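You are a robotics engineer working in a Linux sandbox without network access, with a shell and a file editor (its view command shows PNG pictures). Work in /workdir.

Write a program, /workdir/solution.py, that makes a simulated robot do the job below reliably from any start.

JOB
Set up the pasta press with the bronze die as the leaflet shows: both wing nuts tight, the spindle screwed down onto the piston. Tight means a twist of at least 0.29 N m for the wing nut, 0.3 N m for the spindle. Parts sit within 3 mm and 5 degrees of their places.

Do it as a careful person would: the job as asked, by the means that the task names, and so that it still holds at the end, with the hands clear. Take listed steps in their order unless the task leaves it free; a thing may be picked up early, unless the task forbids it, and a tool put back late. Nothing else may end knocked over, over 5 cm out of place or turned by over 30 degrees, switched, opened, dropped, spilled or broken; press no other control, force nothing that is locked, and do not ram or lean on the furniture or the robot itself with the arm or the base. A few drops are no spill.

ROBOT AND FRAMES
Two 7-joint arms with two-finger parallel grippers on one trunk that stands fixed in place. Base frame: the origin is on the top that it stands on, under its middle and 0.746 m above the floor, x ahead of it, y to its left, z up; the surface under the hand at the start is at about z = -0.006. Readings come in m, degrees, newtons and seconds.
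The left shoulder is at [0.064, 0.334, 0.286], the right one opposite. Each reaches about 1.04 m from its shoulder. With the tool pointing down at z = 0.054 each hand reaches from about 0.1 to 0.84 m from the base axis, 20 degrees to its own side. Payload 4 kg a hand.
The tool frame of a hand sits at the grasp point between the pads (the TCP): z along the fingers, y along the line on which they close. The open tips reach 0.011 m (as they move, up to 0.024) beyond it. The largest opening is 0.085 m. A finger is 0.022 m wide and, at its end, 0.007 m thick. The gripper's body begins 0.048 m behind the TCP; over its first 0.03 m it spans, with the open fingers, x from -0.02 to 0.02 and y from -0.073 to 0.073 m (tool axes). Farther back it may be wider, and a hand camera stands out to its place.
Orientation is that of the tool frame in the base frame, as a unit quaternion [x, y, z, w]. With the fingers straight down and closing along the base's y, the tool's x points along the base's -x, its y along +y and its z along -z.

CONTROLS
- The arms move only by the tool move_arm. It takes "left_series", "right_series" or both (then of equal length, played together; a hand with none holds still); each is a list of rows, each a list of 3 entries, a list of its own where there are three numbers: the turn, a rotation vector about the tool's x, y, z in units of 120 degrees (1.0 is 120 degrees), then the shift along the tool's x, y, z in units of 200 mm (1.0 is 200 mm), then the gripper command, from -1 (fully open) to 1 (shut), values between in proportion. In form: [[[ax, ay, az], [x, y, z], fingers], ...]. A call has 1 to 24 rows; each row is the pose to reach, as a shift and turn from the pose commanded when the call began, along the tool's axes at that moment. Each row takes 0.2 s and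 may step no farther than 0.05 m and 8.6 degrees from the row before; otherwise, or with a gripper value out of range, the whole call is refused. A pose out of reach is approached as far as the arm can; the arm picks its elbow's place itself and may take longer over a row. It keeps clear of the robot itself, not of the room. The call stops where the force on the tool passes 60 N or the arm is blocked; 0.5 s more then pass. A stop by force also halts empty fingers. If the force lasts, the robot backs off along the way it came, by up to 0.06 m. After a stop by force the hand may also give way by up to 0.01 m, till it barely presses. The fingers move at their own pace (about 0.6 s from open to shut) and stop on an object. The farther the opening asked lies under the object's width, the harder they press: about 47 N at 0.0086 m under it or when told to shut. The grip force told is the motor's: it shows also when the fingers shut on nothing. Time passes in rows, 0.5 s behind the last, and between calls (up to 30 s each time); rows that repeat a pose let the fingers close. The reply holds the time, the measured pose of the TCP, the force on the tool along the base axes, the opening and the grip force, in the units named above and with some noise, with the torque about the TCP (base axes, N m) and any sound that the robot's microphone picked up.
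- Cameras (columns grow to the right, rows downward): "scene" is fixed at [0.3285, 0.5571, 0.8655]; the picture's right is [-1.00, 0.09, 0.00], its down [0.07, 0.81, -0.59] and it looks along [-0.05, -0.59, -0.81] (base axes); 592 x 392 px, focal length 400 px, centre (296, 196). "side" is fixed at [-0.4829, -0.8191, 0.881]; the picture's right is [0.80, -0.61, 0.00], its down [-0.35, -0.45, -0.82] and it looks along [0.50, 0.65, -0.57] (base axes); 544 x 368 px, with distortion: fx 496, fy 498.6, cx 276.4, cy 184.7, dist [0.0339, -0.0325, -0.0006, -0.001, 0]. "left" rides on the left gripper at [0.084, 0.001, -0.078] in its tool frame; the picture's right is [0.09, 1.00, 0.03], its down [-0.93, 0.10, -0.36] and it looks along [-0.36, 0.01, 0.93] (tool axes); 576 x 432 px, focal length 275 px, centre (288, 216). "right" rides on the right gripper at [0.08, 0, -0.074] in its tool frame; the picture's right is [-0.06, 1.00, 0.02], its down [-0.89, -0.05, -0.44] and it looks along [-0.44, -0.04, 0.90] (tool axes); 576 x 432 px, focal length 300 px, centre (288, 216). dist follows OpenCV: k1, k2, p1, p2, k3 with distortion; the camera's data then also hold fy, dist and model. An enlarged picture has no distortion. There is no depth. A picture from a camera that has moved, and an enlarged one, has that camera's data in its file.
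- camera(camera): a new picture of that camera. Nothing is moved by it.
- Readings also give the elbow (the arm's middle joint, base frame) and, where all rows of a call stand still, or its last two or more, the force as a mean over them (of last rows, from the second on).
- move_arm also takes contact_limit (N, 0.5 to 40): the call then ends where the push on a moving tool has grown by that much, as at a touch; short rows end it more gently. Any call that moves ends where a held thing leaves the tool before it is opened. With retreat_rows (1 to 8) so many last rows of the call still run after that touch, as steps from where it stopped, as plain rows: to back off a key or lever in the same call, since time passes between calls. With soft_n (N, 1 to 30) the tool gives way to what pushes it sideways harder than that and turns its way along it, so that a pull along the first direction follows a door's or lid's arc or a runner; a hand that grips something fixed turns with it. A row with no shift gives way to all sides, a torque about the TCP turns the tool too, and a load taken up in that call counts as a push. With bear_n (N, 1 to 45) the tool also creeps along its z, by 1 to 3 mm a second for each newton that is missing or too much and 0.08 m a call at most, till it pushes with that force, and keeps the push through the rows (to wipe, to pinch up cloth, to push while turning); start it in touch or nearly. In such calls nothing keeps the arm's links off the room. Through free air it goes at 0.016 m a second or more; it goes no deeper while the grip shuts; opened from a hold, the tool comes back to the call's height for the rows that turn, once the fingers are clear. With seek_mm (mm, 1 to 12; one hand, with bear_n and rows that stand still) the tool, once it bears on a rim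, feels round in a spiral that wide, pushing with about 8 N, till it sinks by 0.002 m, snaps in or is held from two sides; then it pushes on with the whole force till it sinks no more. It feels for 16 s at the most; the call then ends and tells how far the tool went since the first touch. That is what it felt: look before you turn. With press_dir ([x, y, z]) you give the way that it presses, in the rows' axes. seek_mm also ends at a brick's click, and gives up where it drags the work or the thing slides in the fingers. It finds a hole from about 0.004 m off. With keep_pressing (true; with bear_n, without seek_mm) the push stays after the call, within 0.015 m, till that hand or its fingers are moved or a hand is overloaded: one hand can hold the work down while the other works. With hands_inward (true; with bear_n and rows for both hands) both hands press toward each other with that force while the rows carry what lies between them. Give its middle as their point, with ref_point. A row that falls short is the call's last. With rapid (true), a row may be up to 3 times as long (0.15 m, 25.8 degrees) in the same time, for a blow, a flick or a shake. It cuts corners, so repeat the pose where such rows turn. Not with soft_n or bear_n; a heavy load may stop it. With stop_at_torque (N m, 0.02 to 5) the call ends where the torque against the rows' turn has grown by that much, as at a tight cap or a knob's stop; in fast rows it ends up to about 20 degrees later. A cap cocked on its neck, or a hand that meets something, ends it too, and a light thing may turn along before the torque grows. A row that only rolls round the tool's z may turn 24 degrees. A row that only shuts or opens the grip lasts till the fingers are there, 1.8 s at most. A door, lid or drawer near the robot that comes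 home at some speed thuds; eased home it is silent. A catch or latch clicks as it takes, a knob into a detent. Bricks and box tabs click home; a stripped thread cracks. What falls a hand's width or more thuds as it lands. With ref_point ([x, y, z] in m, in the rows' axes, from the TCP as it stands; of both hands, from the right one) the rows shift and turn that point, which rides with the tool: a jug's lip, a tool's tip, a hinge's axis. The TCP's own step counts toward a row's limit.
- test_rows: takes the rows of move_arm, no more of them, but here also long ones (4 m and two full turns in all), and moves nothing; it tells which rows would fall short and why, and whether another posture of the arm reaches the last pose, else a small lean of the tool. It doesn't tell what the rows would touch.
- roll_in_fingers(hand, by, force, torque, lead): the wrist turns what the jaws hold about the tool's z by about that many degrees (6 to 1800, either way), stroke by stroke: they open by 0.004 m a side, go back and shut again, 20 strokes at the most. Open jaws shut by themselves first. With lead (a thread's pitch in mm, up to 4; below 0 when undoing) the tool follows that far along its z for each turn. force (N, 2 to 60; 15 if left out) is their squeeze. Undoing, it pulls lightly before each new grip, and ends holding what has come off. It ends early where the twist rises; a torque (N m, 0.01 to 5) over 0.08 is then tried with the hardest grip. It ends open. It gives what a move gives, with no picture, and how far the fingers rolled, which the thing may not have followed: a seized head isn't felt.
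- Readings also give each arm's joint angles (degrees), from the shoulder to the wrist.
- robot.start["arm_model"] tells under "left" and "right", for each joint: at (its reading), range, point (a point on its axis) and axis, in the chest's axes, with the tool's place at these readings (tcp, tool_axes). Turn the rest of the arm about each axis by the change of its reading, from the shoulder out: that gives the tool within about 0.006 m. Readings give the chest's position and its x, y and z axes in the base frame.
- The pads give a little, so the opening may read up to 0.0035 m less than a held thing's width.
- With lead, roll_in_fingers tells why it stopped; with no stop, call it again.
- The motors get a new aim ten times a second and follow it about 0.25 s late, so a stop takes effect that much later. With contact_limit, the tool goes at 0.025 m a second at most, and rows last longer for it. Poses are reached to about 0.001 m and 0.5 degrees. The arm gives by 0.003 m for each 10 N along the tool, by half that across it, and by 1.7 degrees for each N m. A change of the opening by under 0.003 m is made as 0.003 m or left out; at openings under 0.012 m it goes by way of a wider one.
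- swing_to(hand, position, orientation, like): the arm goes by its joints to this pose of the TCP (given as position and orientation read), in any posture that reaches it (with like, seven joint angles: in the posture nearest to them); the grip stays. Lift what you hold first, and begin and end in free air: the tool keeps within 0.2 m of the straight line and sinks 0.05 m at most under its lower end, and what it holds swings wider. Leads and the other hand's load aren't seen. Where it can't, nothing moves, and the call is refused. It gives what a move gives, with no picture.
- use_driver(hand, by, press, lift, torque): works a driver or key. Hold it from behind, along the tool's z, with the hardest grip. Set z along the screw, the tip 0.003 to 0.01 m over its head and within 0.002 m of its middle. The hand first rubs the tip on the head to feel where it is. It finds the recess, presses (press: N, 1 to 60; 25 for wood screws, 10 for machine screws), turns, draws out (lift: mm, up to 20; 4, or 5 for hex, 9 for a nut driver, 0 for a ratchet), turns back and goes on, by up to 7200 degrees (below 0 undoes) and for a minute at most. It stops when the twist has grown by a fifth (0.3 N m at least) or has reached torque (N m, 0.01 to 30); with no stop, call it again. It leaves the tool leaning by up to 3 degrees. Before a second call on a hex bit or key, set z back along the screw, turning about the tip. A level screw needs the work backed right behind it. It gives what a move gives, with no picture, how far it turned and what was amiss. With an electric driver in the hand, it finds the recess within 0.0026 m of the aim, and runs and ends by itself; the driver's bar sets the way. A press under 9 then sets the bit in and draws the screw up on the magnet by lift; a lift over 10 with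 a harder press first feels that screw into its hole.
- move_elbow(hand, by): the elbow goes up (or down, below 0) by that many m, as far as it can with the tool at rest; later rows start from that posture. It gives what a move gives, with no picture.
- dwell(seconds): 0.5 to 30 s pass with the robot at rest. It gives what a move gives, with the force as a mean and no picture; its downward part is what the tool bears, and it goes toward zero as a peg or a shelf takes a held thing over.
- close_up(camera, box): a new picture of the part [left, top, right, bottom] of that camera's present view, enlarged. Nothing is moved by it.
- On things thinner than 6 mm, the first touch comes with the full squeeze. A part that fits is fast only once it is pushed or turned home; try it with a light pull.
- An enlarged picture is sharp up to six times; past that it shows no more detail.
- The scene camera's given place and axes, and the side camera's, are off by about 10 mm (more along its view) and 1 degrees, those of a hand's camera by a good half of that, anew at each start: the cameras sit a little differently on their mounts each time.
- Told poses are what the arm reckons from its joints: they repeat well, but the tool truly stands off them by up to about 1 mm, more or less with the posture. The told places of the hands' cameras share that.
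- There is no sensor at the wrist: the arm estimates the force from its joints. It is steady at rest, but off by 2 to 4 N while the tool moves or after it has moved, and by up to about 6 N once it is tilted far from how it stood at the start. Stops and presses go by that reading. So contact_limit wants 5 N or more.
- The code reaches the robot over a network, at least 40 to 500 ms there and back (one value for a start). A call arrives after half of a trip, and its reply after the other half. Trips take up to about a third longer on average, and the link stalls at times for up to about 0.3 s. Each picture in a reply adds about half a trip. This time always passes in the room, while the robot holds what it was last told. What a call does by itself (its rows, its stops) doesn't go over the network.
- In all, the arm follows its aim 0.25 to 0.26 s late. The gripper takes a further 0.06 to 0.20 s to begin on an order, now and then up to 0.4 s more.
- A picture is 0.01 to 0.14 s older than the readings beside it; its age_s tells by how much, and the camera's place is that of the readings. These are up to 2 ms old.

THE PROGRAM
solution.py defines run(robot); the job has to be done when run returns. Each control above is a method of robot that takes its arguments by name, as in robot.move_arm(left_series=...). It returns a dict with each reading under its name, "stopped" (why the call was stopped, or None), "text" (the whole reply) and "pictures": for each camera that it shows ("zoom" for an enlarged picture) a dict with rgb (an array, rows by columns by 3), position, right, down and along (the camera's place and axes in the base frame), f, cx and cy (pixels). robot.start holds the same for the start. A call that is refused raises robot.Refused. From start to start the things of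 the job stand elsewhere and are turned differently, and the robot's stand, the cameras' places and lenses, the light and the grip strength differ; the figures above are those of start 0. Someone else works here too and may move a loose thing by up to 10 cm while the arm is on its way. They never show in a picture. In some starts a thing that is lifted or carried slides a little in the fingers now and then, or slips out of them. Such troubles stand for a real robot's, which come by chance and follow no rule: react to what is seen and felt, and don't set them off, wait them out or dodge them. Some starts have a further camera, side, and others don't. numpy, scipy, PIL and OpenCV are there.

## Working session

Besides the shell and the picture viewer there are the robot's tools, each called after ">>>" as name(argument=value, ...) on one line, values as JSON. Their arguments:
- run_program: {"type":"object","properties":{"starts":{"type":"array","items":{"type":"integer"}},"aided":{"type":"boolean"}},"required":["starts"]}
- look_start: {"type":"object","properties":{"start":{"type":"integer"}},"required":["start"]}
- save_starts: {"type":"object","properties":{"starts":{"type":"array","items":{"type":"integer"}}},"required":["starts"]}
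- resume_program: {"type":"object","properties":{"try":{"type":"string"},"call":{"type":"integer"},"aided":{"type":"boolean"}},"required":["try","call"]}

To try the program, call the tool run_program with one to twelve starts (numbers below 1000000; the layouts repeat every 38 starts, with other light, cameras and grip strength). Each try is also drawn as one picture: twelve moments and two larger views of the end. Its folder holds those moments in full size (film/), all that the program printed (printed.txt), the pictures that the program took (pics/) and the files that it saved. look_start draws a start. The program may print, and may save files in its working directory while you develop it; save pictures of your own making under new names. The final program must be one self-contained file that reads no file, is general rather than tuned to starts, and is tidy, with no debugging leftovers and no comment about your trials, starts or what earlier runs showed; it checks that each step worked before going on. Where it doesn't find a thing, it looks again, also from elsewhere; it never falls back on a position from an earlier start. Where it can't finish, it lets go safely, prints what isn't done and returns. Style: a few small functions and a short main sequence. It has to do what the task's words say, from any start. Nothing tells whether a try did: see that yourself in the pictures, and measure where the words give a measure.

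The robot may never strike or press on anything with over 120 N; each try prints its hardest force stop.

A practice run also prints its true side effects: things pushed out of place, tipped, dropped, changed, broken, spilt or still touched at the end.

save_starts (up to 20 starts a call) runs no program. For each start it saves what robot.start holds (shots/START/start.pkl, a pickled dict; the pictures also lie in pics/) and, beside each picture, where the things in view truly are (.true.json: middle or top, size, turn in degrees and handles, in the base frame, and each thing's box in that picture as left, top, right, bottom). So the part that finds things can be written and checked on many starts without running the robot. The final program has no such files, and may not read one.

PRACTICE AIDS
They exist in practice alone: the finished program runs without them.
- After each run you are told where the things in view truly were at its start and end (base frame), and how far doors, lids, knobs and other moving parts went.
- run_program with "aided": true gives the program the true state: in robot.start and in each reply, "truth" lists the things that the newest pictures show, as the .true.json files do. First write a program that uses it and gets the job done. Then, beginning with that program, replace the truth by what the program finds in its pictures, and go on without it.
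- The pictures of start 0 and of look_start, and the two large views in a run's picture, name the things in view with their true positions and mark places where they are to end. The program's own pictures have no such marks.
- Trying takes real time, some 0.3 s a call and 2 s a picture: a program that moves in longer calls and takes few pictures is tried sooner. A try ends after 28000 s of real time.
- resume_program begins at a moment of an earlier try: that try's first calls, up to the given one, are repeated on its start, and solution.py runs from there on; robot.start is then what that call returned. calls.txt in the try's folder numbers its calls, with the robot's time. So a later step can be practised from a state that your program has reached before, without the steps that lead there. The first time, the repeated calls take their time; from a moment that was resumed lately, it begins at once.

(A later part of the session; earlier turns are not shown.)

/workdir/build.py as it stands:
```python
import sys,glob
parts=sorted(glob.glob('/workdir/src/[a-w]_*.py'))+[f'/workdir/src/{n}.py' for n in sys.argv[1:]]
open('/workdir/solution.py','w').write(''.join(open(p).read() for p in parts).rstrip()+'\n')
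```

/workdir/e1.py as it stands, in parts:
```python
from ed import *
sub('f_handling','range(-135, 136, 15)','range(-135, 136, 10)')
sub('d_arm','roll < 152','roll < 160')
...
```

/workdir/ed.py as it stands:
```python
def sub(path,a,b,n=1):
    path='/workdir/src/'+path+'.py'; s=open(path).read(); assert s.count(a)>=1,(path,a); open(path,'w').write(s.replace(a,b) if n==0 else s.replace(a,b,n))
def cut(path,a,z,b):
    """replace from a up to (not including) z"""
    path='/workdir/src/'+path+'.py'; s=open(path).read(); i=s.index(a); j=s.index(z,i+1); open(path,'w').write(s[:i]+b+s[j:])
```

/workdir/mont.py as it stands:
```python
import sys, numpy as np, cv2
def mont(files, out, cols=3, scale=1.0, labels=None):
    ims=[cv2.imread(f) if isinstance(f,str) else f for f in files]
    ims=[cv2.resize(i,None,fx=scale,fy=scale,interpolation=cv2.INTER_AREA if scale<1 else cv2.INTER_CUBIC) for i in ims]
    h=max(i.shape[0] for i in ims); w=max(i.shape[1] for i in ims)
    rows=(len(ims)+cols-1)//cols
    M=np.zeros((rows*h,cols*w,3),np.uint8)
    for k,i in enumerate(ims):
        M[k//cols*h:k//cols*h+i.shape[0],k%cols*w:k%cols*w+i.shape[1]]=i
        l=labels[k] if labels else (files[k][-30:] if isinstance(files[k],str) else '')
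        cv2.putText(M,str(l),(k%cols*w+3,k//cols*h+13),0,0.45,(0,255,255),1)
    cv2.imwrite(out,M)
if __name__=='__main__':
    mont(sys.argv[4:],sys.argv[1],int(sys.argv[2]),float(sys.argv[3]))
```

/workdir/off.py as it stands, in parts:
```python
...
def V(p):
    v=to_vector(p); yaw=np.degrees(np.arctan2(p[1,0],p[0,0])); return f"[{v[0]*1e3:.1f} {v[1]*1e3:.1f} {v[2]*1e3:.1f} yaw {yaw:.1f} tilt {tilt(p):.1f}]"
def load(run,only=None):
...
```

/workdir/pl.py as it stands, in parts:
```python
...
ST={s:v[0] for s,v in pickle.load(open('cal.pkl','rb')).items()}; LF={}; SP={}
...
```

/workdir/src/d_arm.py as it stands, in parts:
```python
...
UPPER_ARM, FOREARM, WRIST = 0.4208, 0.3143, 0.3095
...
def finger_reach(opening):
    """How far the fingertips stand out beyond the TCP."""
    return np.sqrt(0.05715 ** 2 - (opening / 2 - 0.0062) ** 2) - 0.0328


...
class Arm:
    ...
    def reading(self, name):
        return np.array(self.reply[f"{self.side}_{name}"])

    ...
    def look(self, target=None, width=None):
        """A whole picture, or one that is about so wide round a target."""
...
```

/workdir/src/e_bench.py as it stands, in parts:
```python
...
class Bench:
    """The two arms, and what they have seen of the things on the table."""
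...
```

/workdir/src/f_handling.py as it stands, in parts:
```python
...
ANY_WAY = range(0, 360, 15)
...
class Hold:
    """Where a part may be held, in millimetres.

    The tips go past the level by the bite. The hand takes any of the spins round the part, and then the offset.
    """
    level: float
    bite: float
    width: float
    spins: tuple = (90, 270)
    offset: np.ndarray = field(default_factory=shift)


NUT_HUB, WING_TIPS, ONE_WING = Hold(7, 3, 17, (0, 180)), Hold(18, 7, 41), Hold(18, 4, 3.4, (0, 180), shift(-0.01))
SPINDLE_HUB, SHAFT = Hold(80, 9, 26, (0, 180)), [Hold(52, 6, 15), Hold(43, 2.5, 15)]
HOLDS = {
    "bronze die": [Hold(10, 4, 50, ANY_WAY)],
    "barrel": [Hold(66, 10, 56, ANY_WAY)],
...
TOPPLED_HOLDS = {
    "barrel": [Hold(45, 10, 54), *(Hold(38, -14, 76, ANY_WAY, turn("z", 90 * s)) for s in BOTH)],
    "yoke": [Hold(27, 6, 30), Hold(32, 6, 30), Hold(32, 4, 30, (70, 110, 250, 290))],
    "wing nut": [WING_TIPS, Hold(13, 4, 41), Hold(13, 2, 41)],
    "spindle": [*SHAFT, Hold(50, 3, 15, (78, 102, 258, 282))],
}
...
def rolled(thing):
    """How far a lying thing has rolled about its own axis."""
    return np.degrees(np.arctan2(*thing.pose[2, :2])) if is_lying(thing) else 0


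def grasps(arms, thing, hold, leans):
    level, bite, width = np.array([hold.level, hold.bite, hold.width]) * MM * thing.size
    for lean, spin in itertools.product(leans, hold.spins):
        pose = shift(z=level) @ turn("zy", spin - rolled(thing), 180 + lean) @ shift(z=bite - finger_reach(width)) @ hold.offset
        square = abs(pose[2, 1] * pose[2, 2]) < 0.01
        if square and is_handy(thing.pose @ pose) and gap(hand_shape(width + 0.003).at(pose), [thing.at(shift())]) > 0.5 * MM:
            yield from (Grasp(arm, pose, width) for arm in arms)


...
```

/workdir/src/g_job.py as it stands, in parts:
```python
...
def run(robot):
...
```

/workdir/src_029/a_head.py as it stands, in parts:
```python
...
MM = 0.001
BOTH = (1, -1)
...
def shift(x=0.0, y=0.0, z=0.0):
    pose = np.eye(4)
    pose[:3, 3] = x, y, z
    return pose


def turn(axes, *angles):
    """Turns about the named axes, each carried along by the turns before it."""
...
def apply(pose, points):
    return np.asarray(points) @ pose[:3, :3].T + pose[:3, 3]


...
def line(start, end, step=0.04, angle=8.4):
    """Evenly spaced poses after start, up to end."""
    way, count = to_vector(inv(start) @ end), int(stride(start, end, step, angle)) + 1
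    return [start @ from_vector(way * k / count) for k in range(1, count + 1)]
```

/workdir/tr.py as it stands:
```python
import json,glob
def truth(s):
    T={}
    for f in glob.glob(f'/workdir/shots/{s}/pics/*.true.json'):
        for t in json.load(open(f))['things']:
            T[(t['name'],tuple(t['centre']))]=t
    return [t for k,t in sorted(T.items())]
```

```bash
cd /workdir; cat off.py; python3 mont.py v/a.png 3 1 shots/21/pics/000_{scene,left,right}.png shots/59/pics/000_{scene,left,right}.png shots/23/pics/000_{scene,left,right}.png; python3 - <<'E'
import pickle,numpy as np
from pl import *
for s in sorted(ST): print(s,V(ST[s]))
E
```

```text
"""offline helpers: load a run's log.pkl as Pictures"""
import glob, pickle, types, time, sys
exec(''.join(open(p).read() for p in sorted(glob.glob('/workdir/src/[a-w]_*.py'))))
from tr import truth
from mont import mont
np.set_printoptions(suppress=True,precision=4,linewidth=200)
def V(p):
    v=to_vector(p); yaw=np.degrees(np.arctan2(p[1,0],p[0,0])); return f"[{v[0]*1e3:.1f} {v[1]*1e3:.1f} {v[2]*1e3:.1f} yaw {yaw:.1f} tilt {tilt(p):.1f}]"
def load(run,only=None):
    global D
    D=pickle.load(open(f'/workdir/runs/{run}/log.pkl','rb'))
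    robot=types.SimpleNamespace(start=D['start'])
    arms={s:Arm(robot,s) for s in('left','right')}; P=[]
    for i,d in enumerate(D['pics']):
        if only is not None and i not in only: P.append(None); continue
        a=arms[d['side']]; a.reply=d['reply']; d['rgb']=cv2.imdecode(d['jpg'],1); a.camera_error=d['err']
        P.append(Picture(d,a))
    load.fits=D.get('fits'); load.robot=robot; load.D=D
    return arms,P
def draw(pic,things,k=1,others=(),col=(0,255,0)):
    im=cv2.resize((255*np.clip(pic.image[...,::-1]/255.,0,1)**.7).astype(np.uint8),None,fx=k,fy=k,interpolation=cv2.INTER_CUBIC if k>=1 else cv2.INTER_AREA)
    for t in things:
        for u,v in (pic.project(t.edges(pic.camera[:3,3],[pic.hand,*others] if t.name!='hand' else [])[:,0])+.5)*k:
            if 0<=u<im.shape[1] and 0<=v<im.shape[0]: im[int(v),int(u)]=col
    return im
def show(run,ks,cols=3,k=.8):
    arms,P=load(run); ims=[]; L=[]
    for i in ks:
        f=load.fits[i]; ims.append(draw(P[f['pics'][-1]],[Thing(*f['out'])],k,[Thing(*o) for o in f['others']])); L.append(f"#{i} {f['q']:.2f}")
    mont(ims,'v/a.png',cols,1,L)
if __name__=='__main__':
    show(sys.argv[1],[int(x) for x in sys.argv[2:]],*((2,1.2) if len(sys.argv)<5 else (3,.8) if len(sys.argv)<12 else (4,.6)))
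0 [254.0 60.8 -5.9 yaw 84.1 tilt 0.0]
1 [276.2 -72.1 -1.2 yaw 83.8 tilt 0.0]
2 [297.8 15.0 -9.1 yaw 93.7 tilt 0.0]
3 [229.6 72.5 -6.3 yaw 87.8 tilt 0.0]
4 [281.6 98.7 -3.5 yaw 86.9 tilt 0.0]
5 [329.5 48.9 -0.1 yaw 88.5 tilt 0.0]
6 [237.2 75.4 -0.1 yaw 92.8 tilt 0.0]
7 [278.9 49.2 -6.0 yaw 84.3 tilt 0.0]
8 [224.7 19.7 -1.9 yaw 92.1 tilt 0.0]
9 [279.8 11.6 -4.3 yaw 89.5 tilt 0.0]
10 [284.4 93.5 -1.9 yaw 89.0 tilt 0.0]
11 [322.2 61.9 -5.5 yaw 88.7 tilt 0.0]
12 [286.0 -197.9 -8.2 yaw 90.8 tilt 0.0]
13 [297.4 -7.2 -10.1 yaw 89.6 tilt 0.0]
14 [239.1 16.5 -0.6 yaw 94.9 tilt 0.0]
15 [303.3 -54.8 -4.9 yaw 87.2 tilt 0.0]
16 [265.0 35.1 -3.8 yaw 84.6 tilt 0.0]
17 [298.3 -87.1 -9.4 yaw 90.8 tilt 0.0]
18 [278.6 2.0 -2.7 yaw 84.1 tilt 0.0]
19 [278.7 91.3 -4.0 yaw 93.5 tilt 0.0]
20 [319.3 56.5 -7.0 yaw 89.3 tilt 0.0]
21 [288.7 -114.5 -2.7 yaw 141.6 tilt 0.0]
22 [238.6 44.8 -1.8 yaw 83.0 tilt 0.0]
23 [318.7 -76.9 -0.6 yaw 92.4 tilt 0.0]
24 [279.5 29.6 -1.7 yaw 93.9 tilt 0.0]
25 [245.1 115.8 -0.8 yaw 87.5 tilt 0.0]
26 [318.7 -32.3 -1.0 yaw 92.1 tilt 0.0]
27 [291.8 -67.1 -7.0 yaw 94.9 tilt 0.0]
```

View /workdir/v/a.png

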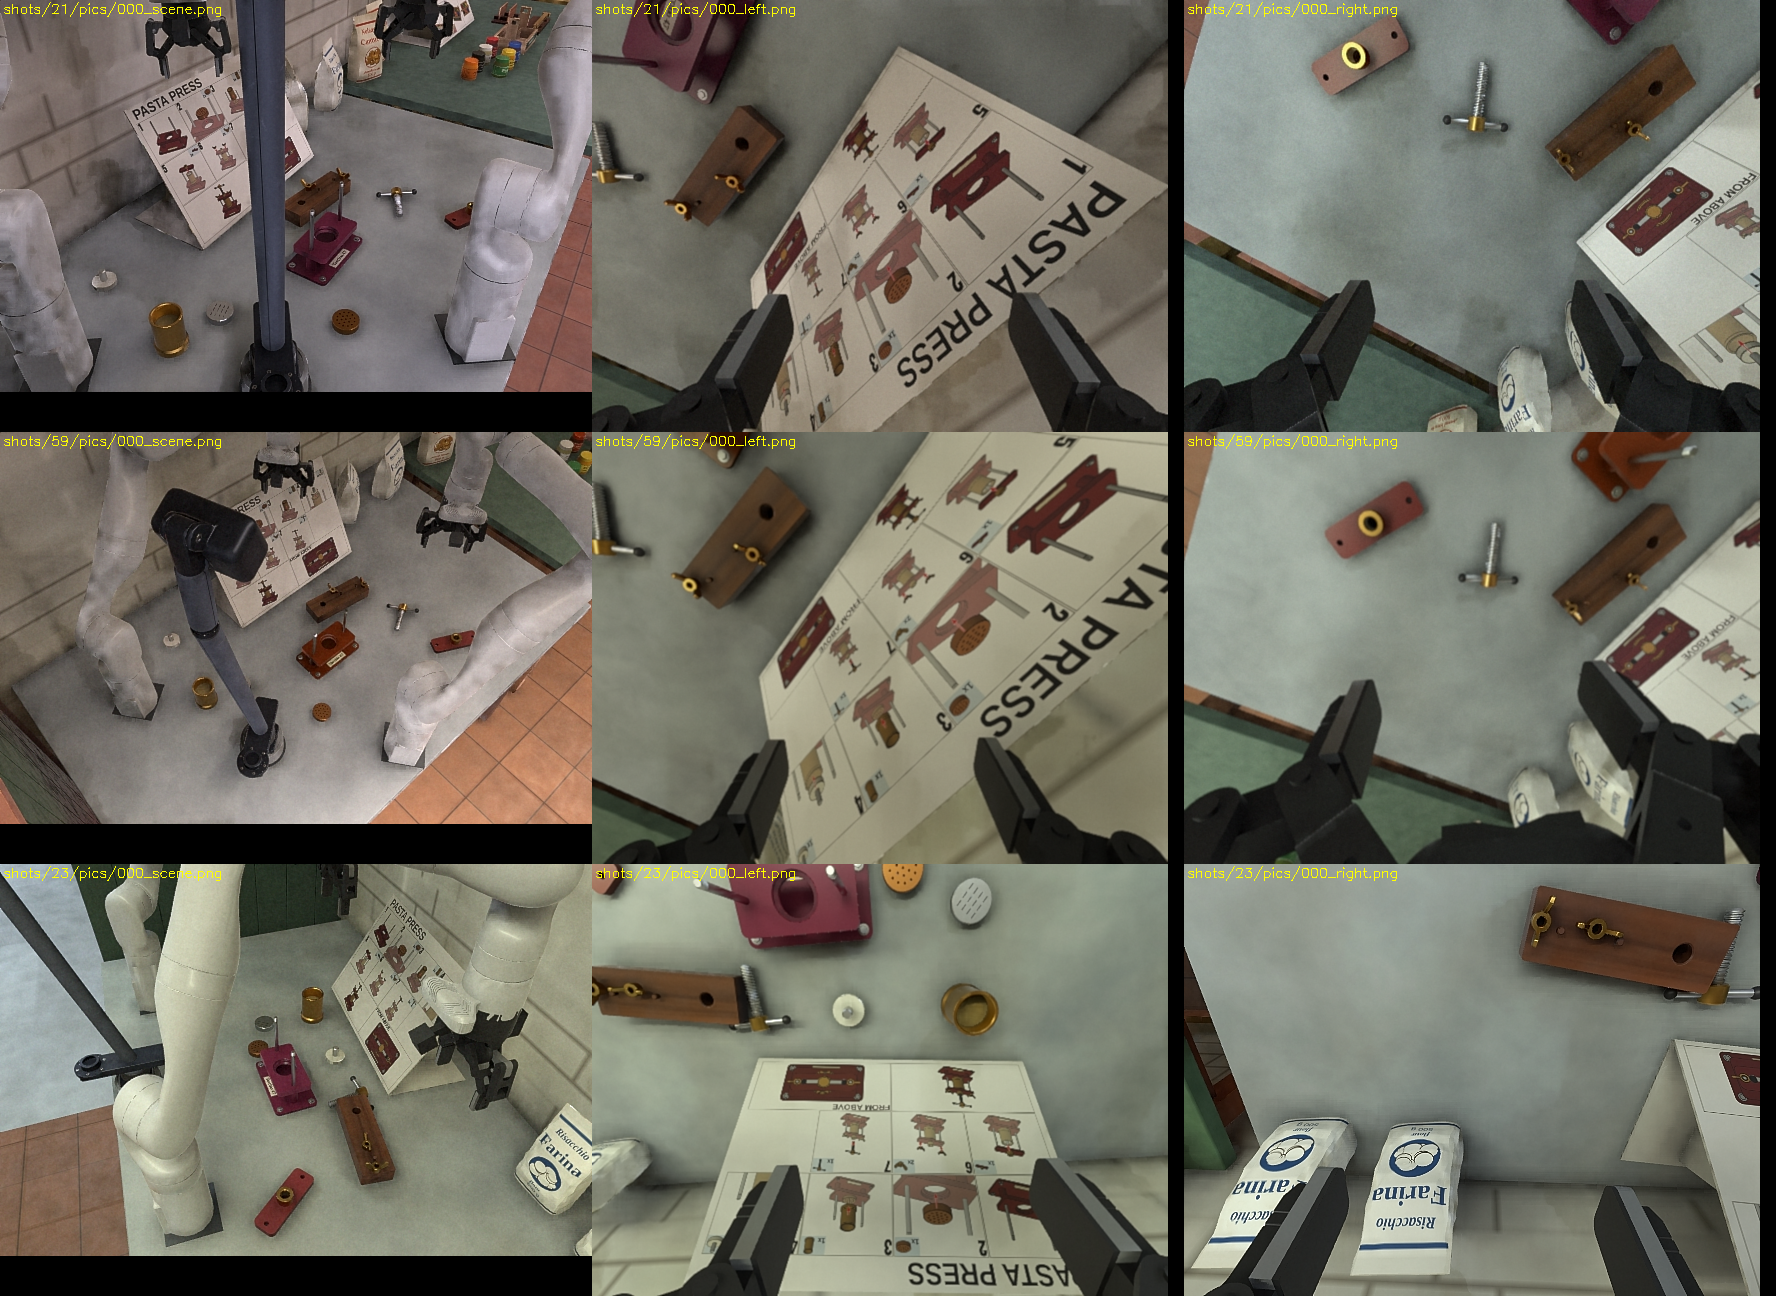

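```bash
cd /workdir; export OMP_NUM_THREADS=1; head -12 runs/062_start21/calls.txt | cut -c1-400; python3 - <<'E'
from ed import *
sub('f_handling','''    The tips go past the level by the bite. The hand takes any of the spins round the part, and then the offset.
''','''    The tips go past the level by the bite. The hand takes any of the spins round the part, then twists and moves aside.
''')
sub('f_handling','''    offset: np.ndarray = field(default_factory=shift)
''','''    twist: float = 0
    aside: float = 0
''')
sub('f_handling','Hold(18, 4, 3.4, (0, 180), shift(-0.01))','Hold(18, 4, 3.4, (0, 180), aside=-10)')
sub('f_handling','''[Hold(52, 6, 15), Hold(43, 2.5, 15)]
''','''[Hold(52, 6, 15), Hold(43, 2.5, 15)]
BAR = [Hold(80, 4.5, 9, twist=90 * s, aside=25.5 * t) for t in BOTH for s in BOTH]
''')
sub('f_handling','Hold(38, -14, 76, ANY_WAY, turn("z", 90 * s))','Hold(38, -14, 76, ANY_WAY, 90 * s)')
sub('f_handling','(78, 102, 258, 282))],','(78, 102, 258, 282)), *BAR],')
cut('f_handling','    level, bite, width = np.array','        square =','''    level, bite, width, aside = np.array([hold.level, hold.bite, hold.width, hold.aside]) * MM * thing.size
    offset = turn("z", hold.twist) @ shift(aside, 0, bite - finger_reach(width))
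    for lean, spin in itertools.product(leans, hold.spins):
        pose = shift(z=level) @ turn("zy", spin if aside else spin - rolled(thing), 180 + lean) @ offset
''')
E
cat t_why.py; python3 pl.py 0 23 26
```

```text
1 2.9 s swing_to
2 7.5 s swing_to
3 7.6 s test_rows
4 7.7 s test_rows
5 11.1 s move_arm
6 11.8 s move_arm
7 12.6 s move_arm
8 12.7 s camera
9 12.8 s test_rows
10 12.9 s test_rows
11 14.9 s move_arm
12 14.9 s camera
from pl import *
import pl, collections
_take=take
def take2(b,name,goals):
    if name[:2] not in WANT:
        t=b.named(name)[0]; b.loose.remove(t); t.pose=goals[0]; b.built.append(t); raise Skip
    try: return _take(b,name,goals)
    except Trouble:
        for t in b.named(name):
            ob=b.obstacles(t); c=collections.Counter()
            for h in holds(b,t):
                for g in grasps(b.arms,t,h,ANY_LEAN):
                    p=t.pose@g.pose
                    if not g.arm.reaches(p): c['reach']+=1
                    elif g.merit(t.pose,ob,g.opening): c['ok']+=1
                    else:
                        d,n=min((gap(hand_shape(g.opening).at(p),[o]),o.name) for o in ob); c[n if d<.004 else 'way']+=1
            LOGS.append(f"\n    WHY {t.name} {V(t.pose)} rel{apply(inv(b.table.pose),t.middle()).round(2)} {dict(c)}\n")
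        raise
class Skip(Exception): pass
src=open('pl.py').read(); src=src[src.index('def one'):src.index("if __name__")].replace('take(b','take2(b').replace('        except Trouble as e','        except Skip: continue\n        except Trouble as e').replace('global B\n','global B,WANT\n').replace('seed,s=a; B=b=make(s)','seed,s,WANT=a; pl.B=b=make(s)')
exec(src)
if __name__=='__main__':
    for r in Pool(2).imap(one,[(int(a.split('/')[0]),int(a.split('/')[1]),a.split('/')[2]) for a in sys.argv[1:]]): print(r,flush=True)
0/23 35s br:r0 | ba:l0 | pi:r0 | yo:l5w45 ->45,29 l0w45 | wi:r0 | wi:r0 | sp:r4 ->45,22T86 l31 ->45,29 l0
0/26 35s br:l0 | ba:r0 | pi:r0 | yo:l0w45 | wi:r0 | wi:r0 | sp:r4 ->22,30T86 r31 ->27,25 r0
```

```bash
cd /workdir; python3 - <<'E'
from pl import *
for s in list(range(28))+[38,39,40,50,59,97]:
    st=pickle.load(open(f'shots/{s}/start.pkl','rb')); T=inv(ST[s%38]@turn('z',-90))
    print(s,*[f"{k[0]} {np.round(st[k+'_position'],2)} q{np.round(st[k+'_joint angles']).astype(int)} tx{apply(T,st[k+'_position'])[0]:.2f}" for k in('left','right')])
E
ls runs/062_start21 runs/062_start21/film; cat runs/062_start21/printed.txt | head -20
```

```text
0 l [0.37 0.08 0.4 ] q[ 43  11   5  77  -1  92 142] tx0.11 r [ 0.45 -0.3   0.35] q[-45  33 -85  84  33  92 142] tx0.24
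1 l [ 0.54 -0.01  0.34] q[ 35  42   0  39   0  99 145] tx0.26 r [ 0.41 -0.63  0.31] q[ -25   22   23   80   -9   80 -132] tx0.20
2 l [0.43 0.16 0.35] q[ -6  18 -43  82  12  85 144] tx0.14 r [ 0.43 -0.17  0.36] q[ -6  16 -41  81  10  86 146] tx0.12
3 l [0.45 0.47 0.37] q[  13   16   45   81  -11   88 -148] tx0.20 r [ 0.46 -0.01  0.37] q[ 36  28  -4  59   2  93 140] tx0.23
4 l [0.39 0.24 0.37] q[-45  28 -93  89  28  92 132] tx0.10 r [ 0.36 -0.11  0.4 ] q[ 18   9 -22  81   3  91 140] tx0.09
5 l [0.38 0.25 0.37] q[122 -26  77  94  26  92 135] tx0.05 r [ 0.43 -0.17  0.36] q[-21  23 -65  82  20  88 136] tx0.10
6 l [0.45 0.3  0.33] q[-46  39 -92  88  39  93 136] tx0.23 r [ 0.44 -0.13  0.34] q[  0  21 -41  80  14  83 139] tx0.19
7 l [0.38 0.25 0.36] q[120 -24  79  95  24  89 138] tx0.08 r [ 0.37 -0.06  0.32] q[ 32  15 -12  87   3  78 136] tx0.10
8 l [0.37 0.07 0.36] q[ 26  14 -18  82   4  85 136] tx0.15 r [ 0.45 -0.31  0.37] q[-47  35 -92  82  35  98 140] tx0.21
9 l [0.34 0.16 0.39] q[ 11   3 -21  88   1  90 148] tx0.06 r [ 0.41 -0.21  0.4 ] q[-30  16 -65  81  14  92 147] tx0.13
10 l [0.42 0.19 0.33] q[ -3  13 -31  89   7  80 152] tx0.13 r [ 0.43 -0.16  0.36] q[ -4  18 -41  79  12  87 144] tx0.15
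11 l [0.37 0.27 0.33] q[121 -36  69 102  34  92 125] tx0.04 r [ 0.37 -0.07  0.4 ] q[ 39  12   0  76   0  92 140] tx0.05
12 l [ 0.45 -0.09  0.3 ] q[ 46  38  -2  53   1  89 133] tx0.17 r [ 0.44 -0.51  0.32] q[   5   18   43   87  -12   80 -142] tx0.15
13 l [0.36 0.12 0.38] q[ 17   8 -22  85   3  87 141] tx0.06 r [ 0.35 -0.14  0.4 ] q[ 12   6 -25  84   2  91 144] tx0.05
14 l [0.38 0.26 0.38] q[115 -22  77  94  22  91 142] tx0.16 r [ 0.37 -0.08  0.41] q[ 36  11  -3  75   0  94 141] tx0.12
15 l [0.37 0.08 0.34] q[ 36  12  -4  87   1  81 140] tx0.06 r [ 0.38 -0.26  0.39] q[-54  20 -92  88  20  92 144] tx0.09
16 l [0.35 0.15 0.39] q[ 10   4 -25  87   2  88 145] tx0.07 r [ 0.34 -0.15  0.41] q[ 10   4 -24  85   1  92 147] tx0.10
17 l [0.44 0.14 0.32] q[  2  19 -34  86  11  79 144] tx0.14 r [ 0.47 -0.27  0.36] q[-37  32 -78  80  31  93 142] tx0.17
18 l [0.45 0.1  0.32] q[ 14  22 -24  80   9  80 142] tx0.16 r [ 0.44 -0.32  0.33] q[-51  34 -89  90  34  90 142] tx0.19
19 l [0.32 0.33 0.4 ] q[ 84 -24  54  98  20  96 150] tx0.05 r [0.38 0.03 0.28] q[ 47  25  -2  80   1  75 131] tx0.09
20 l [0.41 0.2  0.31] q[-25  18 -59  94  16  76 143] tx0.09 r [ 0.33 -0.18  0.38] q[ 27  -1  -1  94   0  87 152] tx0.01
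21 l [0.44 0.12 0.33] q[  3  22 -39  81  14  82 139] tx0.28 r [ 0.5  -0.3   0.32] q[-39  42 -86  80  42  94 139] tx-0.02
22 l [0.43 0.15 0.35] q[ -2  18 -39  80  11  86 144] tx0.18 r [ 0.46 -0.29  0.35] q[-42  32 -82  83  32  92 142] tx0.26
23 l [0.46 0.03 0.38] q[ 36  26  -2  60   1  94 143] tx0.14 r [ 0.48 -0.42  0.31] q[  34   30   74   86  -28   86 -140] tx0.15
24 l [0.47 0.28 0.35] q[-39  32 -79  82  31  91 142] tx0.20 r [ 0.36 -0.11  0.4 ] q[ 32   8  -5  80   1  92 143] tx0.07
25 l [0.42 0.47 0.4 ] q[  22   12   56   80  -10   93 -147] tx0.16 r [0.38 0.02 0.29] q[ 46  23  -2  81   1  76 132] tx0.13
26 l [0.43 0.16 0.35] q[ -4  17 -39  83  11  84 145] tx0.12 r [ 0.48 -0.26  0.34] q[-34  30 -72  81  29  89 144] tx0.15
27 l [0.54 0.05 0.33] q[ 21  37 -21  53  12  92 142] tx0.26 r [ 0.43 -0.33  0.3 ] q[-55  38 -94  95  38  88 138] tx0.11
38 l [0.37 0.09 0.37] q[ 22  11 -20  83   4  86 138] tx0.11 r [ 0.43 -0.4   0.34] q[  48   21   83   92  -21   86 -144] tx0.23
39 l [ 0.45 -0.07  0.41] q[ 46  40   0  29   0 111 134] tx0.18 r [ 0.38 -0.5   0.32] q[   3    8   36   97   -5   77 -146] tx0.15
40 l [0.41 0.2  0.33] q[-10  12 -38  91   8  79 152] tx0.13 r [ 0.43 -0.17  0.33] q[ -8  16 -40  87  10  81 147] tx0.11
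50 l [ 0.46 -0.03  0.4 ] q[ 41  34  -2  43   1 103 137] tx0.18 r [ 0.4  -0.48  0.34] q[   6    9   37   92   -6   80 -149] tx0.11
59 l [0.54 0.05 0.31] q[ 19  37 -24  56  14  89 141] tx0.29 r [ 0.42 -0.35  0.32] q[-59  35 -95  94  35  89 143] tx-0.10
97 l [0.46 0.06 0.41] q[ 27  24 -12  58   5  98 142] tx0.24 r [ 0.37 -0.28  0.39] q[116 -29  68  92  28  98 134] tx-0.08
runs/062_start21:
calls.txt
film
film.png
pics
printed.txt
solution.py

runs/062_start21/film:
00_0s.png
01_13s.png
02_18s.png
03_31s.png
04_48s.png
05_62s.png
06_73s.png
07_79s.png
08_90s.png
09_102s.png
10_108s.png
11_118s.png
Trouble: the left arm finds no clear way
Trouble: the left arm finds no clear way
Trouble: the left arm finds no clear way
Trouble: the left arm finds no clear way
Trouble: the left arm finds no clear way
Trouble: the left arm finds no clear way
Trouble: the left arm finds no clear way
Trouble: the left arm finds no clear way
Trouble: the left arm finds no clear way
Trouble: the left arm finds no clear way
Trouble: the left arm finds no clear way
Trouble: the left arm finds no clear way
Trouble: the left arm finds no clear way
Trouble: the left arm finds no clear way
Trouble: the left arm finds no clear way
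Trouble: the left arm finds no clear way
Not done: find the parts; put in the bronze die; put on the barrel; push in the piston; put on the yoke; start the first wing nut; run down the first wing nut; start the second wing nut; tighten the second wing nut; tighten the first wing nut; start the spindle; tighten the spindle
```

```bash
cd /workdir; cat > src/x_nod.py <<'E'
def _run(robot):
    b=Bench(robot)
    for arm in b.arms:
        arm.look()
    for arm in b.arms:
        for k in range(2):
            p=arm.pose@shift(z=-WRIST)@turn('y',17)@shift(z=WRIST)
            print(arm.side,arm.run(line(arm.pose,p)+[p]),V(arm.pose),arm.reading('elbow')); arm.look()
E
python3 build.py dev x_nod; cp /tmp/src_bak_061/../src_bak_061/a_head.py /dev/null; ls /tmp/src_bak_061
```

```text
a_head.py
b_shapes.py
c_vision.py
d_arm.py
dev.py
e_bench.py
f_handling.py
g_job.py
x_exp.py
x_jump.py
x_res.py
x_state.py
x_topple.py
x_wing.py
```

>>> run_program(starts=[21,59,97,1,3,12,19,23,25,39,8,5])

```text
start 21: the program ran to its end; ended at 6 s after 10 calls; force stops 0; side effects: none; picture: runs/064_start21/film.png
truly, at the start (base frame, m): bronze die middle [0.11, -0.126, 0.004], turned -87.0 degrees; loaded barrel middle [0.094, 0.165, 0.033], turned -118.0 degrees; piston middle [0.245, 0.303, 0.014], turned 2.0 degrees; yoke middle [0.382, -0.447, 0.011], turned -65.0 degrees; wing nut middle [0.471, -0.1, 0.04], turned 54.0 degrees; wing nut middle [0.507, -0.184, 0.04], turned 39.0 degrees; spindle middle [0.431, -0.296, 0.008], turned 81.0 degrees; leaflet middle [0.547, 0.073, 0.132], turned -38.0 degrees; parts block middle [0.459, -0.117, 0.017], turned -46.0 degrees; steel ribbon die middle [0.148, 0.087, 0.004], turned -21.0 degrees
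truly, at the end (base frame, m): bronze die middle [0.11, -0.126, 0.004], turned -87.0 degrees; loaded barrel middle [0.094, 0.165, 0.033], turned -118.0 degrees; piston middle [0.245, 0.303, 0.014], turned 2.0 degrees; yoke middle [0.382, -0.447, 0.011], turned -65.0 degrees; wing nut middle [0.471, -0.1, 0.04], turned 54.0 degrees; wing nut middle [0.507, -0.184, 0.04], turned 39.0 degrees; spindle middle [0.431, -0.296, 0.008], turned 81.0 degrees; steel ribbon die middle [0.148, 0.087, 0.004], turned -21.0 degrees; leaflet middle [0.547, 0.073, 0.132], turned -38.0 degrees; parts block middle [0.459, -0.117, 0.017], turned -46.0 degrees

start 59: the program ran to its end; ended at 8 s after 10 calls; force stops 0; side effects: none; picture: runs/064_start59/film.png
truly, at the start (base frame, m): bronze die middle [0.11, -0.126, 0.004], turned -87.0 degrees; loaded barrel middle [0.094, 0.165, 0.033], turned -118.0 degrees; piston middle [0.245, 0.303, 0.014], turned 2.0 degrees; yoke middle [0.382, -0.447, 0.011], turned -65.0 degrees; wing nut middle [0.471, -0.1, 0.04], turned 54.0 degrees; wing nut middle [0.507, -0.184, 0.04], turned 39.0 degrees; spindle middle [0.432, -0.296, 0.008], turned 81.0 degrees; leaflet middle [0.547, 0.073, 0.132], turned -38.0 degrees; parts block middle [0.459, -0.117, 0.017], turned -46.0 degrees; flour bag middle [0.83, -0.095, 0.093], turned 7.0 degrees
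truly, at the end (base frame, m): bronze die middle [0.11, -0.126, 0.004], turned -87.0 degrees; loaded barrel middle [0.094, 0.165, 0.033], turned -118.0 degrees; piston middle [0.245, 0.303, 0.014], turned 2.0 degrees; yoke middle [0.382, -0.447, 0.011], turned -65.0 degrees; wing nut middle [0.471, -0.1, 0.04], turned 54.0 degrees; wing nut middle [0.507, -0.184, 0.04], turned 39.0 degrees; spindle middle [0.432, -0.296, 0.008], turned 81.0 degrees; leaflet middle [0.547, 0.073, 0.132], turned -38.0 degrees; parts block middle [0.459, -0.117, 0.017], turned -46.0 degrees; steel ribbon die middle [0.148, 0.087, 0.004], turned -21.0 degrees

start 97: the program ran to its end; ended at 9 s after 10 calls; force stops 0; side effects: none; picture: runs/064_start97/film.png
truly, at the start (base frame, m): bronze die middle [0.11, -0.126, 0.004], turned -87.0 degrees; loaded barrel middle [0.094, 0.165, 0.033], turned -118.0 degrees; piston middle [0.245, 0.303, 0.014], turned 2.0 degrees; yoke middle [0.382, -0.447, 0.011], turned -65.0 degrees; wing nut middle [0.471, -0.1, 0.04], turned 54.0 degrees; wing nut middle [0.507, -0.184, 0.04], turned 39.0 degrees; spindle middle [0.431, -0.296, 0.008], turned 81.0 degrees; leaflet middle [0.547, 0.073, 0.132], turned -38.0 degrees; parts block middle [0.459, -0.117, 0.017], turned -46.0 degrees
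truly, at the end (base frame, m): bronze die middle [0.11, -0.126, 0.004], turned -87.0 degrees; loaded barrel middle [0.094, 0.165, 0.033], turned -118.0 degrees; piston middle [0.245, 0.303, 0.014], turned 2.0 degrees; yoke middle [0.382, -0.447, 0.011], turned -65.0 degrees; wing nut middle [0.471, -0.1, 0.04], turned 54.0 degrees; wing nut middle [0.507, -0.184, 0.04], turned 39.0 degrees; spindle middle [0.431, -0.296, 0.008], turned 81.0 degrees; leaflet middle [0.547, 0.073, 0.132], turned -38.0 degrees

start 1: the program ran to its end; ended at 7 s after 10 calls; force stops 0; side effects: none; picture: runs/064_start1/film.png
truly, at the start (base frame, m): bronze die middle [0.419, -0.081, 0.006], turned 151.0 degrees; loaded barrel middle [0.399, 0.246, 0.037], turned -69.0 degrees; piston middle [0.156, -0.075, 0.017], turned -129.0 degrees; yoke middle [0.047, -0.136, 0.014], turned 173.0 degrees; wing nut middle [0.268, -0.397, 0.045], turned 45.0 degrees; wing nut middle [0.267, -0.447, 0.045], turned -50.0 degrees; spindle middle [0.382, -0.299, 0.044], turned -92.0 degrees; leaflet middle [0.601, -0.046, 0.136], turned -101.0 degrees; flour bag middle [0.58, -0.698, 0.104], turned -133.0 degrees; flour bag middle [0.583, -0.535, 0.104], turned -62.0 degrees; steel ribbon die middle [0.338, 0.075, 0.006], turned -90.0 degrees; parts block middle [0.276, -0.362, 0.02], turned -94.0 degrees; almond biscuit bag middle [0.577, -0.957, 0.1], turned -102.0 degrees
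truly, at the end (base frame, m): bronze die middle [0.419, -0.081, 0.006], turned 151.0 degrees; loaded barrel middle [0.399, 0.246, 0.037], turned -69.0 degrees; piston middle [0.156, -0.075, 0.017], turned -129.0 degrees; yoke middle [0.047, -0.136, 0.014], turned 173.0 degrees; wing nut middle [0.268, -0.397, 0.045], turned 45.0 degrees; wing nut middle [0.267, -0.447, 0.045], turned -50.0 degrees; spindle middle [0.382, -0.299, 0.044], turned -92.0 degrees; leaflet middle [0.601, -0.046, 0.136], turned -101.0 degrees; steel ribbon die middle [0.338, 0.075, 0.006], turned -90.0 degrees; parts block middle [0.276, -0.362, 0.02], turned -94.0 degrees; flour bag middle [0.58, -0.698, 0.104], turned -133.0 degrees

start 3: the program ran to its end; ended at 11 s after 10 calls; force stops 0; side effects: none; picture: runs/064_start3/film.png
truly, at the start (base frame, m): bronze die middle [0.214, 0.377, 0.0], turned 8.0 degrees; loaded barrel middle [0.344, 0.187, 0.029], turned 168.0 degrees; piston middle [0.43, 0.34, 0.01], turned 29.0 degrees; yoke middle [0.058, -0.134, 0.007], turned 164.0 degrees; wing nut middle [0.34, -0.152, 0.036], turned 151.0 degrees; wing nut middle [0.329, -0.232, 0.036], turned -33.0 degrees; spindle middle [0.319, 0.096, 0.004], turned -130.0 degrees; leaflet middle [0.561, -0.024, 0.133], turned -93.0 degrees; parts block middle [0.343, -0.16, 0.013], turned -92.0 degrees; steel ribbon die middle [0.333, 0.303, 0.0], turned -130.0 degrees
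truly, at the end (base frame, m): bronze die middle [0.214, 0.377, 0.0], turned 8.0 degrees; loaded barrel middle [0.344, 0.187, 0.029], turned 168.0 degrees; piston middle [0.43, 0.34, 0.01], turned 29.0 degrees; yoke middle [0.058, -0.134, 0.007], turned 164.0 degrees; wing nut middle [0.34, -0.152, 0.036], turned 151.0 degrees; wing nut middle [0.329, -0.232, 0.036], turned -33.0 degrees; spindle middle [0.319, 0.096, 0.004], turned -130.0 degrees; leaflet middle [0.561, -0.024, 0.133], turned -93.0 degrees; parts block middle [0.343, -0.16, 0.013], turned -92.0 degrees

start 12: the program ran to its end; ended at 7 s after 10 calls; force stops 0; side effects: none; picture: runs/064_start12/film.png
truly, at the start (base frame, m): bronze die middle [0.393, -0.128, -0.002], turned 83.0 degrees; loaded barrel middle [0.273, 0.074, 0.027], turned 166.0 degrees; piston middle [0.211, 0.163, 0.009], turned -84.0 degrees; yoke middle [0.105, -0.144, 0.006], turned 62.0 degrees; wing nut middle [0.282, -0.41, 0.034], turned -97.0 degrees; wing nut middle [0.268, -0.481, 0.034], turned -152.0 degrees; spindle middle [0.444, -0.336, 0.002], turned -165.0 degrees; leaflet middle [0.623, -0.094, 0.122], turned -92.0 degrees; steel ribbon die middle [0.354, -0.051, -0.002], turned -40.0 degrees; flour bag middle [0.647, -0.577, 0.089], turned -85.0 degrees; parts block middle [0.26, -0.405, 0.011], turned -78.0 degrees; flour bag middle [0.691, -0.729, 0.089], turned -101.0 degrees
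truly, at the end (base frame, m): bronze die middle [0.393, -0.128, -0.002], turned 83.0 degrees; loaded barrel middle [0.273, 0.074, 0.027], turned 166.0 degrees; piston middle [0.211, 0.163, 0.009], turned -84.0 degrees; yoke middle [0.105, -0.144, 0.006], turned 62.0 degrees; wing nut middle [0.282, -0.41, 0.034], turned -97.0 degrees; wing nut middle [0.268, -0.481, 0.034], turned -152.0 degrees; spindle middle [0.444, -0.336, 0.002], turned -165.0 degrees; steel ribbon die middle [0.354, -0.051, -0.002], turned -40.0 degrees; parts block middle [0.26, -0.405, 0.011], turned -78.0 degrees; leaflet middle [0.623, -0.094, 0.122], turned -92.0 degrees

start 19: the program ran to its end; ended at 11 s after 10 calls; force stops 0; side effects: none; picture: runs/064_start19/film.png
truly, at the start (base frame, m): bronze die middle [0.198, 0.289, 0.003], turned 161.0 degrees; loaded barrel middle [0.232, 0.404, 0.032], turned -104.0 degrees; piston middle [0.339, 0.353, 0.013], turned -12.0 degrees; yoke middle [0.156, -0.177, 0.01], turned -152.0 degrees; wing nut middle [0.398, -0.213, 0.039], turned 41.0 degrees; wing nut middle [0.385, -0.295, 0.039], turned 131.0 degrees; spindle middle [0.165, 0.162, 0.006], turned 42.0 degrees; leaflet middle [0.55, 0.152, 0.134], turned -87.0 degrees; parts block middle [0.408, -0.212, 0.016], turned -96.0 degrees; steel ribbon die middle [0.385, 0.297, 0.003], turned -44.0 degrees
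truly, at the end (base frame, m): bronze die middle [0.198, 0.289, 0.003], turned 161.0 degrees; loaded barrel middle [0.232, 0.404, 0.032], turned -104.0 degrees; piston middle [0.339, 0.353, 0.013], turned -12.0 degrees; yoke middle [0.156, -0.177, 0.01], turned -152.0 degrees; wing nut middle [0.398, -0.213, 0.039], turned 41.0 degrees; wing nut middle [0.385, -0.295, 0.039], turned 131.0 degrees; spindle middle [0.165, 0.162, 0.006], turned 42.0 degrees; leaflet middle [0.55, 0.152, 0.134], turned -87.0 degrees

start 23: the program ran to its end; ended at 9 s after 10 calls; force stops 0; side effects: none; picture: runs/064_start23/film.png
truly, at the start (base frame, m): bronze die middle [0.287, 0.051, 0.006], turned -51.0 degrees; loaded barrel middle [0.458, 0.139, 0.038], turned -84.0 degrees; piston middle [0.46, -0.03, 0.017], turned 22.0 degrees; yoke middle [0.235, -0.363, 0.014], turned 38.0 degrees; wing nut middle [0.416, -0.315, 0.046], turned 82.0 degrees; wing nut middle [0.413, -0.367, 0.046], turned 165.0 degrees; spindle middle [0.438, -0.168, 0.01], turned 96.0 degrees; parts block middle [0.428, -0.279, 0.021], turned -96.0 degrees; flour bag middle [0.718, -0.48, 0.095]; leaflet middle [0.639, 0.026, 0.133], turned -93.0 degrees; flour bag middle [0.724, -0.639, 0.095]; steel ribbon die middle [0.326, 0.14, 0.006], turned -38.0 degrees
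truly, at the end (base frame, m): bronze die middle [0.287, 0.051, 0.006], turned -51.0 degrees; loaded barrel middle [0.458, 0.139, 0.038], turned -84.0 degrees; piston middle [0.46, -0.03, 0.017], turned 22.0 degrees; yoke middle [0.235, -0.363, 0.014], turned 38.0 degrees; wing nut middle [0.416, -0.315, 0.046], turned 82.0 degrees; wing nut middle [0.413, -0.367, 0.046], turned 165.0 degrees; spindle middle [0.438, -0.168, 0.01], turned 96.0 degrees; parts block middle [0.428, -0.279, 0.021], turned -96.0 degrees; steel ribbon die middle [0.326, 0.14, 0.006], turned -38.0 degrees

start 25: the program ran to its end; ended at 8 s after 10 calls; force stops 0; side effects: none; picture: runs/064_start25/film.png
truly, at the start (base frame, m): bronze die middle [0.188, 0.308, 0.006], turned 117.0 degrees; loaded barrel middle [0.213, 0.439, 0.037], turned 138.0 degrees; piston middle [0.336, 0.464, 0.017], turned 93.0 degrees; yoke middle [0.182, -0.122, 0.014], turned 92.0 degrees; wing nut middle [0.351, -0.156, 0.045], turned -148.0 degrees; wing nut middle [0.319, -0.228, 0.045], turned -20.0 degrees; spindle middle [0.109, 0.093, 0.01], turned -10.0 degrees; leaflet middle [0.505, 0.095, 0.142], turned -92.0 degrees; parts block middle [0.336, -0.148, 0.02], turned -96.0 degrees; steel ribbon die middle [0.346, 0.266, 0.006], turned -97.0 degrees; flour bag middle [0.585, -0.3, 0.103]
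truly, at the end (base frame, m): bronze die middle [0.188, 0.308, 0.006], turned 117.0 degrees; loaded barrel middle [0.213, 0.439, 0.037], turned 138.0 degrees; piston middle [0.336, 0.464, 0.017], turned 93.0 degrees; yoke middle [0.182, -0.122, 0.014], turned 92.0 degrees; wing nut middle [0.351, -0.156, 0.045], turned -148.0 degrees; wing nut middle [0.319, -0.228, 0.045], turned -20.0 degrees; spindle middle [0.109, 0.093, 0.01], turned -10.0 degrees; parts block middle [0.336, -0.148, 0.02], turned -96.0 degrees; leaflet middle [0.505, 0.095, 0.142], turned -92.0 degrees; steel ribbon die middle [0.346, 0.266, 0.006], turned -97.0 degrees

start 39: the program ran to its end; ended at 6 s after 10 calls; force stops 0; side effects: none; picture: runs/064_start39/film.png
truly, at the start (base frame, m): bronze die middle [0.419, -0.081, 0.006], turned 151.0 degrees; loaded barrel middle [0.399, 0.246, 0.037], turned -69.0 degrees; piston middle [0.156, -0.075, 0.017], turned -129.0 degrees; yoke middle [0.047, -0.136, 0.014], turned 173.0 degrees; wing nut middle [0.269, -0.396, 0.045], turned 45.0 degrees; wing nut middle [0.267, -0.447, 0.045], turned -50.0 degrees; spindle middle [0.383, -0.299, 0.044], turned -92.0 degrees; flour bag middle [0.583, -0.535, 0.104], turned -62.0 degrees; parts block middle [0.276, -0.362, 0.02], turned -94.0 degrees; leaflet middle [0.601, -0.046, 0.136], turned -101.0 degrees; flour bag middle [0.58, -0.698, 0.104], turned -133.0 degrees; steel ribbon die middle [0.338, 0.076, 0.006], turned -89.0 degrees
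truly, at the end (base frame, m): bronze die middle [0.419, -0.081, 0.006], turned 151.0 degrees; loaded barrel middle [0.399, 0.246, 0.037], turned -69.0 degrees; piston middle [0.156, -0.075, 0.017], turned -129.0 degrees; yoke middle [0.047, -0.136, 0.014], turned 173.0 degrees; wing nut middle [0.269, -0.396, 0.045], turned 45.0 degrees; wing nut middle [0.267, -0.447, 0.045], turned -50.0 degrees; spindle middle [0.383, -0.299, 0.044], turned -92.0 degrees; parts block middle [0.276, -0.362, 0.02], turned -94.0 degrees; leaflet middle [0.601, -0.046, 0.136], turned -101.0 degrees; steel ribbon die middle [0.338, 0.076, 0.006], turned -89.0 degrees

start 8: the program ran to its end; ended at 7 s after 10 calls; force stops 0; side effects: none; picture: runs/064_start8/film.png
truly, at the start (base frame, m): bronze die middle [0.146, -0.143, 0.005], turned -54.0 degrees; loaded barrel middle [0.361, 0.17, 0.037], turned -64.0 degrees; piston middle [0.077, 0.179, 0.016], turned -171.0 degrees; yoke middle [0.333, -0.098, 0.013], turned -75.0 degrees; wing nut middle [0.178, -0.332, 0.045], turned 23.0 degrees; wing nut middle [0.185, -0.386, 0.045], turned 141.0 degrees; spindle middle [0.361, 0.054, 0.009], turned -157.0 degrees; flour bag middle [0.571, -0.376, 0.096]; leaflet middle [0.556, 0.107, 0.141], turned -89.0 degrees; steel ribbon die middle [0.278, 0.151, 0.005], turned -107.0 degrees; flour bag middle [0.611, -0.557, 0.096]; parts block middle [0.19, -0.31, 0.02], turned -84.0 degrees
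truly, at the end (base frame, m): bronze die middle [0.146, -0.143, 0.005], turned -54.0 degrees; loaded barrel middle [0.361, 0.17, 0.037], turned -64.0 degrees; piston middle [0.077, 0.179, 0.016], turned -171.0 degrees; yoke middle [0.333, -0.098, 0.013], turned -75.0 degrees; wing nut middle [0.178, -0.332, 0.045], turned 23.0 degrees; wing nut middle [0.185, -0.386, 0.045], turned 141.0 degrees; spindle middle [0.361, 0.054, 0.009], turned -157.0 degrees; parts block middle [0.19, -0.31, 0.02], turned -84.0 degrees; steel ribbon die middle [0.278, 0.151, 0.005], turned -107.0 degrees; flour bag middle [0.571, -0.376, 0.096]

start 5: the program ran to its end; ended at 6 s after 10 calls; force stops 0; side effects: none; picture: runs/064_start5/film.png
truly, at the start (base frame, m): bronze die middle [0.196, 0.18, 0.007], turned -25.0 degrees; loaded barrel middle [0.53, 0.296, 0.037], turned -63.0 degrees; piston middle [0.377, 0.342, 0.018], turned -166.0 degrees; yoke middle [0.449, 0.013, 0.015], turned 38.0 degrees; wing nut middle [0.406, -0.207, 0.045], turned 176.0 degrees; wing nut middle [0.407, -0.262, 0.045], turned -146.0 degrees; spindle middle [0.206, -0.243, 0.011], turned -175.0 degrees; parts block middle [0.426, -0.192, 0.021], turned -91.0 degrees; steel ribbon die middle [0.408, 0.258, 0.007], turned -43.0 degrees; leaflet middle [0.655, -0.052, 0.125], turned -94.0 degrees
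truly, at the end (base frame, m): bronze die middle [0.196, 0.18, 0.007], turned -25.0 degrees; loaded barrel middle [0.53, 0.296, 0.037], turned -63.0 degrees; piston middle [0.377, 0.342, 0.018], turned -166.0 degrees; yoke middle [0.449, 0.013, 0.015], turned 38.0 degrees; wing nut middle [0.406, -0.207, 0.045], turned 176.0 degrees; wing nut middle [0.407, -0.262, 0.045], turned -146.0 degrees; spindle middle [0.206, -0.243, 0.011], turned -175.0 degrees; parts block middle [0.426, -0.192, 0.021], turned -91.0 degrees
```

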